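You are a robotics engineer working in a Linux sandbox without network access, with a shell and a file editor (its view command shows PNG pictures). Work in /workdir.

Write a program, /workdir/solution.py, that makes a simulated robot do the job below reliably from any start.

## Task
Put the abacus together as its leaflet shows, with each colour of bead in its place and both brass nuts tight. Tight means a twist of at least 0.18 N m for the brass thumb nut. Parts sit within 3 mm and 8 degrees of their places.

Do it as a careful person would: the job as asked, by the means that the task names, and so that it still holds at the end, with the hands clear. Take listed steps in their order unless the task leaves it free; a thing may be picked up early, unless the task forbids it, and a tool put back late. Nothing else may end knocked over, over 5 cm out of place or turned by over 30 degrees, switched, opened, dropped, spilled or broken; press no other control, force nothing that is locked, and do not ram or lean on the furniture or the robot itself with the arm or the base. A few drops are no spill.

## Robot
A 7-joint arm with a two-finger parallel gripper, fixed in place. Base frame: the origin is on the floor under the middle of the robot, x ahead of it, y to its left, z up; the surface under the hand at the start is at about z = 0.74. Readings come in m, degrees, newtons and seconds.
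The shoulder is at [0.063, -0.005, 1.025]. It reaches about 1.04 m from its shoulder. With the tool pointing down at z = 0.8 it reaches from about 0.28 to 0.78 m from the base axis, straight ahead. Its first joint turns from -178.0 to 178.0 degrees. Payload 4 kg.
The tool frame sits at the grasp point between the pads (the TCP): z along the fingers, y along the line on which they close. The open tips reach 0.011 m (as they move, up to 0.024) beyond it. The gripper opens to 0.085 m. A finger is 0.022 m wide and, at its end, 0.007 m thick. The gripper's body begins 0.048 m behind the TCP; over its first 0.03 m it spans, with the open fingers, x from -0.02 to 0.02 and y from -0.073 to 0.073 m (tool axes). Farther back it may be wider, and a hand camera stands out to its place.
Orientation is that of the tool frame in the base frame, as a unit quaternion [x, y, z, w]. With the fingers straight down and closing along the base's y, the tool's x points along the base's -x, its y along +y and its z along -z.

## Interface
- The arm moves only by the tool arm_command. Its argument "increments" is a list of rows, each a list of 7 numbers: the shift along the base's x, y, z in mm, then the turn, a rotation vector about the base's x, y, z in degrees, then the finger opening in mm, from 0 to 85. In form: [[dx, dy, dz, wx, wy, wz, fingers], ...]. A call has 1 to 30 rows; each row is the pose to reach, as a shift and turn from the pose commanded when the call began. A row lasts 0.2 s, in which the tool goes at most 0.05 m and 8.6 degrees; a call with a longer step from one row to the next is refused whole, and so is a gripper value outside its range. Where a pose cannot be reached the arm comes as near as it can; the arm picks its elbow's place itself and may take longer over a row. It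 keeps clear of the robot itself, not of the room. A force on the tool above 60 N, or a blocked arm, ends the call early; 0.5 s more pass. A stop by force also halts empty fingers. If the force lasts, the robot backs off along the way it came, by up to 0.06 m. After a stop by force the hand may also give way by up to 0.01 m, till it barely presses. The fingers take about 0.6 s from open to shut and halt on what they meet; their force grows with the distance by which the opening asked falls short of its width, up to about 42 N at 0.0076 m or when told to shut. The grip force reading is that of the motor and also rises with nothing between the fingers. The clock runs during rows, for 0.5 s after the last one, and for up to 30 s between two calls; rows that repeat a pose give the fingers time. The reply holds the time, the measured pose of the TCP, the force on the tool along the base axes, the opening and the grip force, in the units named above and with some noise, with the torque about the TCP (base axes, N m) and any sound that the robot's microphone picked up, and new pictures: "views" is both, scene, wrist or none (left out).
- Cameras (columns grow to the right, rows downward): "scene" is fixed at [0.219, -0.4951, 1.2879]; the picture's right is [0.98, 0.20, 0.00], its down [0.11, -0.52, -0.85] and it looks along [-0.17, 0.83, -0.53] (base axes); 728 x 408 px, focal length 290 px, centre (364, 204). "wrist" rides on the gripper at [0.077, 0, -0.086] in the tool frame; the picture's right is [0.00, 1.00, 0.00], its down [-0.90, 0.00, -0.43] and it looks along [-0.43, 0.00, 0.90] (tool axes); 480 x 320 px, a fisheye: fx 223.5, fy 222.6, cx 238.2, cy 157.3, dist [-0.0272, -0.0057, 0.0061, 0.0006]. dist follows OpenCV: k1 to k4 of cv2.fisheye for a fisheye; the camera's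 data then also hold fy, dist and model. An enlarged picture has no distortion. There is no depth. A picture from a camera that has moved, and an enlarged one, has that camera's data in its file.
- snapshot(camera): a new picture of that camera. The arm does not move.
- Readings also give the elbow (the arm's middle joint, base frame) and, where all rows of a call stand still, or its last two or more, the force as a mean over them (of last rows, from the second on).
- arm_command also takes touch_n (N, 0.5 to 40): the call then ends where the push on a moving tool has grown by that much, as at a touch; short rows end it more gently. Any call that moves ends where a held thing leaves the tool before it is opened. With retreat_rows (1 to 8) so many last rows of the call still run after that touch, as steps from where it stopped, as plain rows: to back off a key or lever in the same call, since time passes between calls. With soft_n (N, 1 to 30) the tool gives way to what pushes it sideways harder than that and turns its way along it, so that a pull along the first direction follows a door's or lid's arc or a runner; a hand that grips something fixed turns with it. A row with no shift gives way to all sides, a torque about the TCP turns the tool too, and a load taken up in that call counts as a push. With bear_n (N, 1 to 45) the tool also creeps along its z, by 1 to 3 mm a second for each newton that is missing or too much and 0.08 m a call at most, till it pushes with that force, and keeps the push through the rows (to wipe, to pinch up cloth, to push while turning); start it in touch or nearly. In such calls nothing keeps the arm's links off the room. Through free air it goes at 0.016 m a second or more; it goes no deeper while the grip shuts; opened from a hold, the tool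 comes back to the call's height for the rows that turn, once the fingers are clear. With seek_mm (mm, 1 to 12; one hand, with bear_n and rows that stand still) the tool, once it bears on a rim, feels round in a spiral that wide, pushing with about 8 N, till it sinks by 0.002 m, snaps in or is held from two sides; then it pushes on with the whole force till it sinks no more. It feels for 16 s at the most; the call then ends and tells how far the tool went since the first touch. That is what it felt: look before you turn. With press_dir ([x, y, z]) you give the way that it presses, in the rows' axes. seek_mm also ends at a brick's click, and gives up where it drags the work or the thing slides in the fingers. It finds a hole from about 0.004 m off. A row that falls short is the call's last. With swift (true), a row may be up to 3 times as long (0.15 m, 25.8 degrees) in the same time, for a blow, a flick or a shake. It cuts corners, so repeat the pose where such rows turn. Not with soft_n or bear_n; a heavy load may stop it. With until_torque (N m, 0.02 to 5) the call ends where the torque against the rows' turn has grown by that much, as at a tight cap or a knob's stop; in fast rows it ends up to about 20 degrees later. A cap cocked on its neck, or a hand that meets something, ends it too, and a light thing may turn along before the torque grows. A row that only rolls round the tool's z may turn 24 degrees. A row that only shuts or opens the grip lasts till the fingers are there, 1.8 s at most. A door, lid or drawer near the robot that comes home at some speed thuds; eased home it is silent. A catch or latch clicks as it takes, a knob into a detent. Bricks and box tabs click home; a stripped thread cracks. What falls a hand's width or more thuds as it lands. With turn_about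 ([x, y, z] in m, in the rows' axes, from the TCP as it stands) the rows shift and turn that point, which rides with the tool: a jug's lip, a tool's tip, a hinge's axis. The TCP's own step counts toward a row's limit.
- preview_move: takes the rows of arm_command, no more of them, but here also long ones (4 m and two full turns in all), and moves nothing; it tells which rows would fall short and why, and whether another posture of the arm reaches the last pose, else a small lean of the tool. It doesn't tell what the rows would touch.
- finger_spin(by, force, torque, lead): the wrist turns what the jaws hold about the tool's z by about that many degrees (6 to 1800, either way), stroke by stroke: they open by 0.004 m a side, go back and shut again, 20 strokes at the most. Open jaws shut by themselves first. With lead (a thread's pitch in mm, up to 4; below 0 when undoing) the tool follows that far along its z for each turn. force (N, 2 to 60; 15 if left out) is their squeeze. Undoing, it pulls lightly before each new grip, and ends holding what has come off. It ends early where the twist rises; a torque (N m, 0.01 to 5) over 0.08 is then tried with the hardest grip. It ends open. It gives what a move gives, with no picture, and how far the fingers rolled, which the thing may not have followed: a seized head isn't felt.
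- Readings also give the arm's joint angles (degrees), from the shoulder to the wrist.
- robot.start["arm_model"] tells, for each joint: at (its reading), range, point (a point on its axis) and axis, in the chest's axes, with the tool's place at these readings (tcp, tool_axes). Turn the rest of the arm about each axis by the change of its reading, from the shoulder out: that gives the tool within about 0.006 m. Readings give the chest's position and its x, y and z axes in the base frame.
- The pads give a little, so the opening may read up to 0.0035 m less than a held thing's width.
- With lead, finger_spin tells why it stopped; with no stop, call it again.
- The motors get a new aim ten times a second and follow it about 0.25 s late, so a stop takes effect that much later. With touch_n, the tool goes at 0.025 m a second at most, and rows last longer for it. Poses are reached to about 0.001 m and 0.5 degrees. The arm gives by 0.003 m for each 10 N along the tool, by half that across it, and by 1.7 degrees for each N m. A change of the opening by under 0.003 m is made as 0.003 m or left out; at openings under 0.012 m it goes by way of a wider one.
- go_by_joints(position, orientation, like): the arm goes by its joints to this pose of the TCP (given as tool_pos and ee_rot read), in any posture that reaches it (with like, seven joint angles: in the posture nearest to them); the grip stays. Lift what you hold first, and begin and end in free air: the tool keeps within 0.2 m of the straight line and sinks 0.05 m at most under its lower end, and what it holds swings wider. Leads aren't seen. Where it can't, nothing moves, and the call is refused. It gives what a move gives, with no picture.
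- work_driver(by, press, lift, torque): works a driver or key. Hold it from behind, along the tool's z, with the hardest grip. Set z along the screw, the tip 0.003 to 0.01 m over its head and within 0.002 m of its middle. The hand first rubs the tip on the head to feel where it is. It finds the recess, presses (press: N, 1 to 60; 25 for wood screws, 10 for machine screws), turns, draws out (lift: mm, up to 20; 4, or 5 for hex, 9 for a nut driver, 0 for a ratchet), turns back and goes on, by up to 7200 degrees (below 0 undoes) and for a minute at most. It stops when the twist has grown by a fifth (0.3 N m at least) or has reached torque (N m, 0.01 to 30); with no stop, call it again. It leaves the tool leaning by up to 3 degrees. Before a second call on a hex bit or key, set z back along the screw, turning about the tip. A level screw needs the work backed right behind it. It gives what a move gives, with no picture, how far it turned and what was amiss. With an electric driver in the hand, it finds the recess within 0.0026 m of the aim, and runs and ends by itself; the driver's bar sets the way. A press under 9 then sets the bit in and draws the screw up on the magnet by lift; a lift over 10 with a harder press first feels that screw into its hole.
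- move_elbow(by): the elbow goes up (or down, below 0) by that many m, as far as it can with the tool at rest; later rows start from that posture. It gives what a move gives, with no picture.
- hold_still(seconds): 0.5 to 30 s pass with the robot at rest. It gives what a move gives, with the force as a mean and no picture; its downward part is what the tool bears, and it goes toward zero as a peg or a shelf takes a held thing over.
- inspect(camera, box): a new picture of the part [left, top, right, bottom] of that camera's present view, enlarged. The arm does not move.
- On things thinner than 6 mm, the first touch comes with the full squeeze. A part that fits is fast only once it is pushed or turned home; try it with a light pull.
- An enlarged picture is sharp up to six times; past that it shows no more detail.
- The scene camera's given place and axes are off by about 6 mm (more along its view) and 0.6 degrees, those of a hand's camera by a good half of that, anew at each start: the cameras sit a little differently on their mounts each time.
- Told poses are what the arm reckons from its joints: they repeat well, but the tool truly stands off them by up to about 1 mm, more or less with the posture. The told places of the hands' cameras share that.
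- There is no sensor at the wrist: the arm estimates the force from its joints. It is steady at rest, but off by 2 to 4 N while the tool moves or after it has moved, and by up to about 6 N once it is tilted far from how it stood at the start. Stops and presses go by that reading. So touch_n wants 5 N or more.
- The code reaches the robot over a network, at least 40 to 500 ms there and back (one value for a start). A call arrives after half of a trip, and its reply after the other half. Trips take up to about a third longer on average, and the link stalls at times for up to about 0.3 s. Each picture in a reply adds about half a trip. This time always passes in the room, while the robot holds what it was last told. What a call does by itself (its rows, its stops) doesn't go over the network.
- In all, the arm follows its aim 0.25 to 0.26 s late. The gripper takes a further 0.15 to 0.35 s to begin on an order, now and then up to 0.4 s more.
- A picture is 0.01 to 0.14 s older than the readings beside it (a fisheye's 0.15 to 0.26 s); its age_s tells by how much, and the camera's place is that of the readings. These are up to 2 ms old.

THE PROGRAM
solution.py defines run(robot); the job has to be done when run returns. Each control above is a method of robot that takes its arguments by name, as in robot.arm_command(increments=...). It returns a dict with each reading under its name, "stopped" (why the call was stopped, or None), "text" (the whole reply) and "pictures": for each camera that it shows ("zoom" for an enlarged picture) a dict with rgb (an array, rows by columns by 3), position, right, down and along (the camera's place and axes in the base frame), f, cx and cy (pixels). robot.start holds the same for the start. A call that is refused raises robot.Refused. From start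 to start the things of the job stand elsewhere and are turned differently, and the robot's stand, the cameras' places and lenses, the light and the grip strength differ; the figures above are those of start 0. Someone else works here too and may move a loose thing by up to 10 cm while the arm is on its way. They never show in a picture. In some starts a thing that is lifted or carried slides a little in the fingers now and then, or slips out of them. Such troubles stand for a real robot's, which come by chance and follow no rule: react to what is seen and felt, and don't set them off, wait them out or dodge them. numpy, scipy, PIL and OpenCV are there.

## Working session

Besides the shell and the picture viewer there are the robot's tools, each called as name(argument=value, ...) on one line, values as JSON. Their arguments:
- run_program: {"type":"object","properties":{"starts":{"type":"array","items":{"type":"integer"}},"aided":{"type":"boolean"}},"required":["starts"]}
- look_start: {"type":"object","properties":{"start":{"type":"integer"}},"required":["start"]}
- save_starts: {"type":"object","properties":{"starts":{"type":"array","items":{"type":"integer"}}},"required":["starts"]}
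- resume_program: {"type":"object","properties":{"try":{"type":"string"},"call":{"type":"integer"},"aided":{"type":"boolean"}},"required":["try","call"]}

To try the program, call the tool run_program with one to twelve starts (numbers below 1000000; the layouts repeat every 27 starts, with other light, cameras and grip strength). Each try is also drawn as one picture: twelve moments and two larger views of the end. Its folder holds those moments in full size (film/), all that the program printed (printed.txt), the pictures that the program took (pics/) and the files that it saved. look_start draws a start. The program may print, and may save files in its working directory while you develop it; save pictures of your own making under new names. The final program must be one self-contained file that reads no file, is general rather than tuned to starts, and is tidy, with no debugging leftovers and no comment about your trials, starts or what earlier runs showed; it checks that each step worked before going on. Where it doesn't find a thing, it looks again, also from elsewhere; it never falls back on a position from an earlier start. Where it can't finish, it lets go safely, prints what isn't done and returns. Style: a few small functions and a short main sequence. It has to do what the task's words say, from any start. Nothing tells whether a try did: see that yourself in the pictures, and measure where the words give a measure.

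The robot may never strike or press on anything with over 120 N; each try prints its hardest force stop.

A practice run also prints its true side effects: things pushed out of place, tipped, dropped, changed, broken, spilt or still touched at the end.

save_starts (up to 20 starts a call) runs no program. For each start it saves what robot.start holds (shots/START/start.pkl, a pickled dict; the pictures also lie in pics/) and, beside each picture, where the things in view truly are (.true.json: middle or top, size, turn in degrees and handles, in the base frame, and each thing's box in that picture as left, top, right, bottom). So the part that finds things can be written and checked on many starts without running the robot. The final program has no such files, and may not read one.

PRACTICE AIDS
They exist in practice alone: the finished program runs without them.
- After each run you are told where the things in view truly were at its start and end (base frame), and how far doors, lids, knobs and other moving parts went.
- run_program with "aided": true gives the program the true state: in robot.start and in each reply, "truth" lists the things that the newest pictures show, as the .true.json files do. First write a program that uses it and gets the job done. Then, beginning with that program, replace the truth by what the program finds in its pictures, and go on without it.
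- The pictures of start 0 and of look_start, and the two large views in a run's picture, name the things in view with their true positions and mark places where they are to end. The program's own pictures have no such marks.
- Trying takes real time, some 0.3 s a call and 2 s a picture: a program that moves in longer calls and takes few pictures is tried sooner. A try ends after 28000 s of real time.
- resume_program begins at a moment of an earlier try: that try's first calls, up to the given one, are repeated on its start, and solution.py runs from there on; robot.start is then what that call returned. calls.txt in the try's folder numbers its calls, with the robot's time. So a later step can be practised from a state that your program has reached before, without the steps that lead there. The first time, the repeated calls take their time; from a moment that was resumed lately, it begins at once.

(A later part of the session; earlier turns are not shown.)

View /workdir/tmp/a.png

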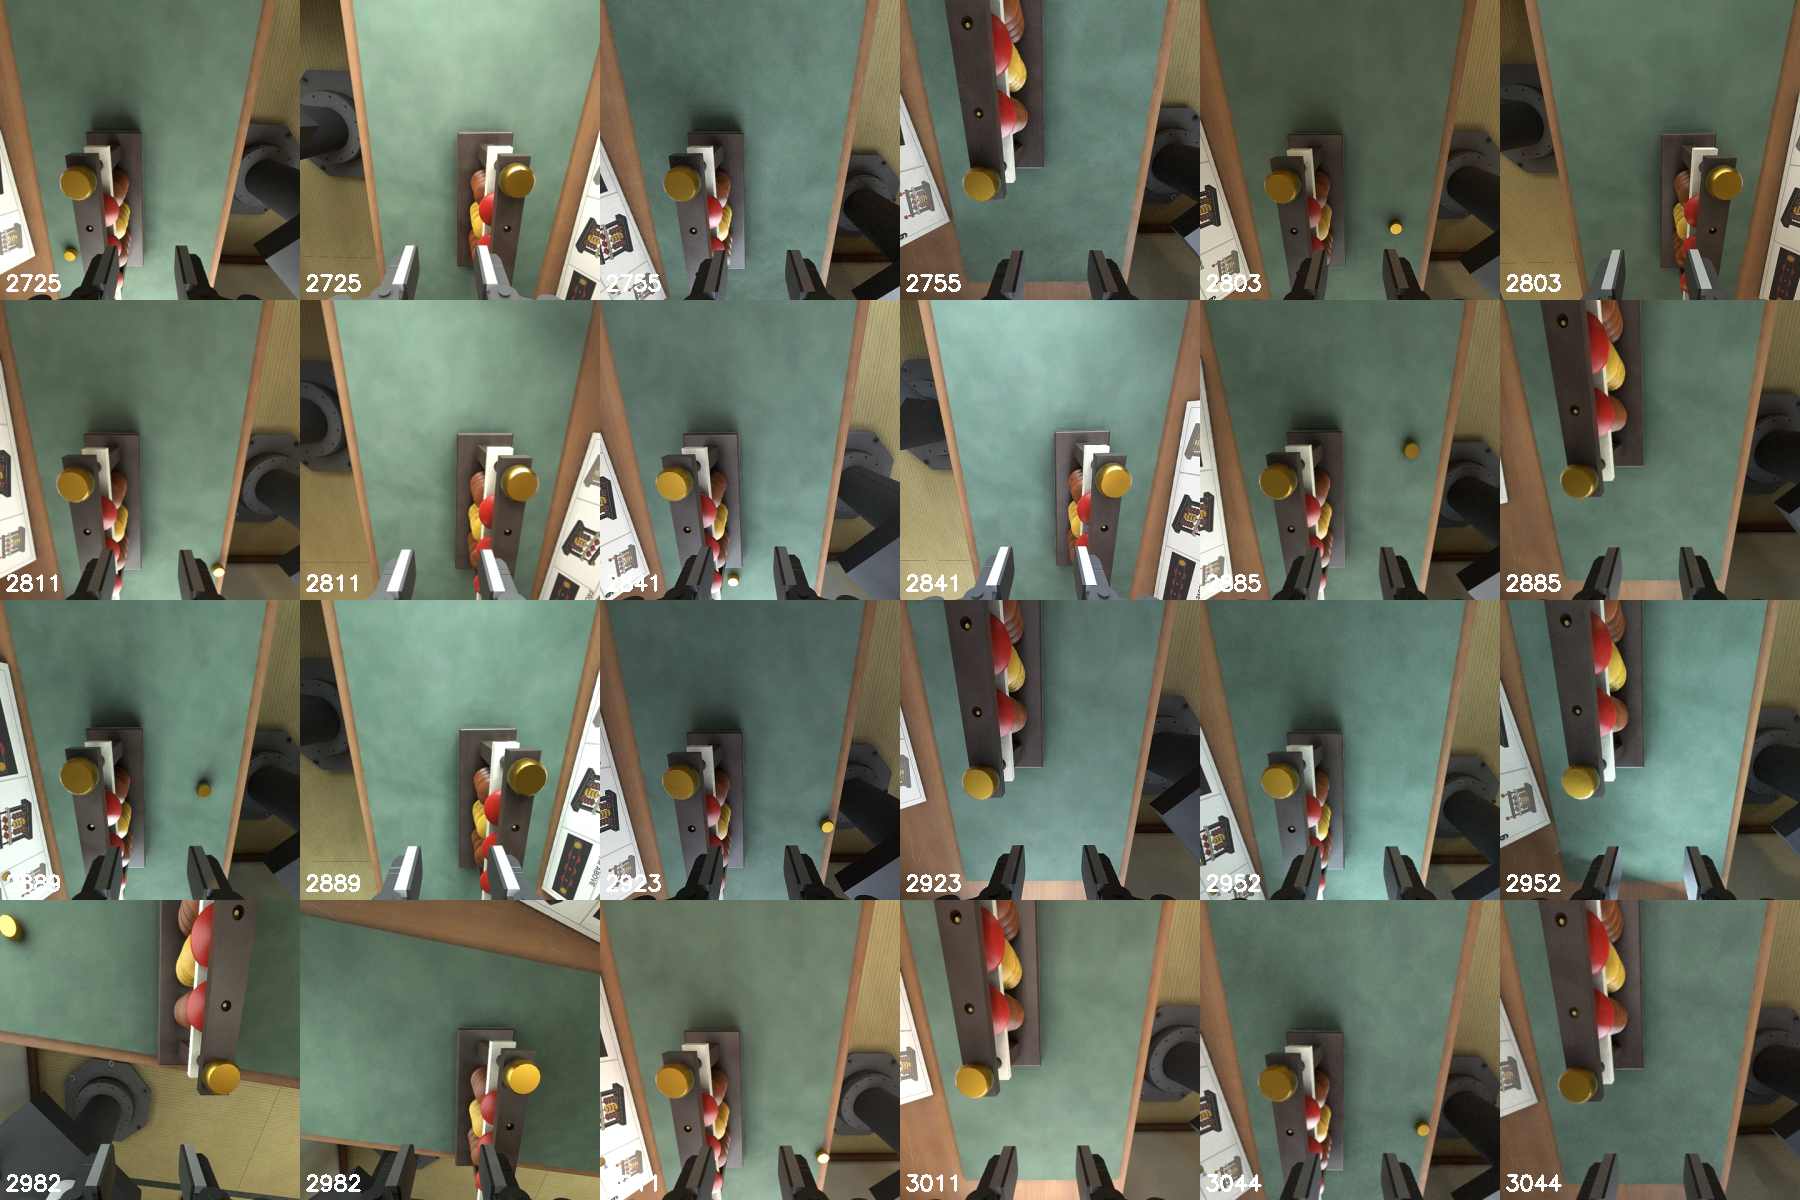

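```bash
cd /workdir && cmp solution.py runs/033_start3044/solution.py && echo identical; grep -n "open(\|pickle\|truth\|imwrite\|imread\|DEBUG" solution.py; awk 'length>120' solution.py | wc -l; grep -n "print(" solution.py; grep -c slipped runs/033_*/printed.txt
```

```text
identical
0
1012:            print(f"Trying again: {trouble}.")
1041:        print("The abacus is together and both nuts are tight.")
1043:        print(f"Stopped: {trouble}. Not done:", ", ".join(part.name for part in parts[len(desk.fitted):]))
runs/033_start2725/printed.txt:1
runs/033_start2755/printed.txt:0
runs/033_start2803/printed.txt:0
runs/033_start2811/printed.txt:1
runs/033_start2841/printed.txt:0
runs/033_start2885/printed.txt:1
runs/033_start2889/printed.txt:0
runs/033_start2923/printed.txt:1
runs/033_start2952/printed.txt:0
runs/033_start2982/printed.txt:1
runs/033_start3011/printed.txt:1
runs/033_start3044/printed.txt:2
```

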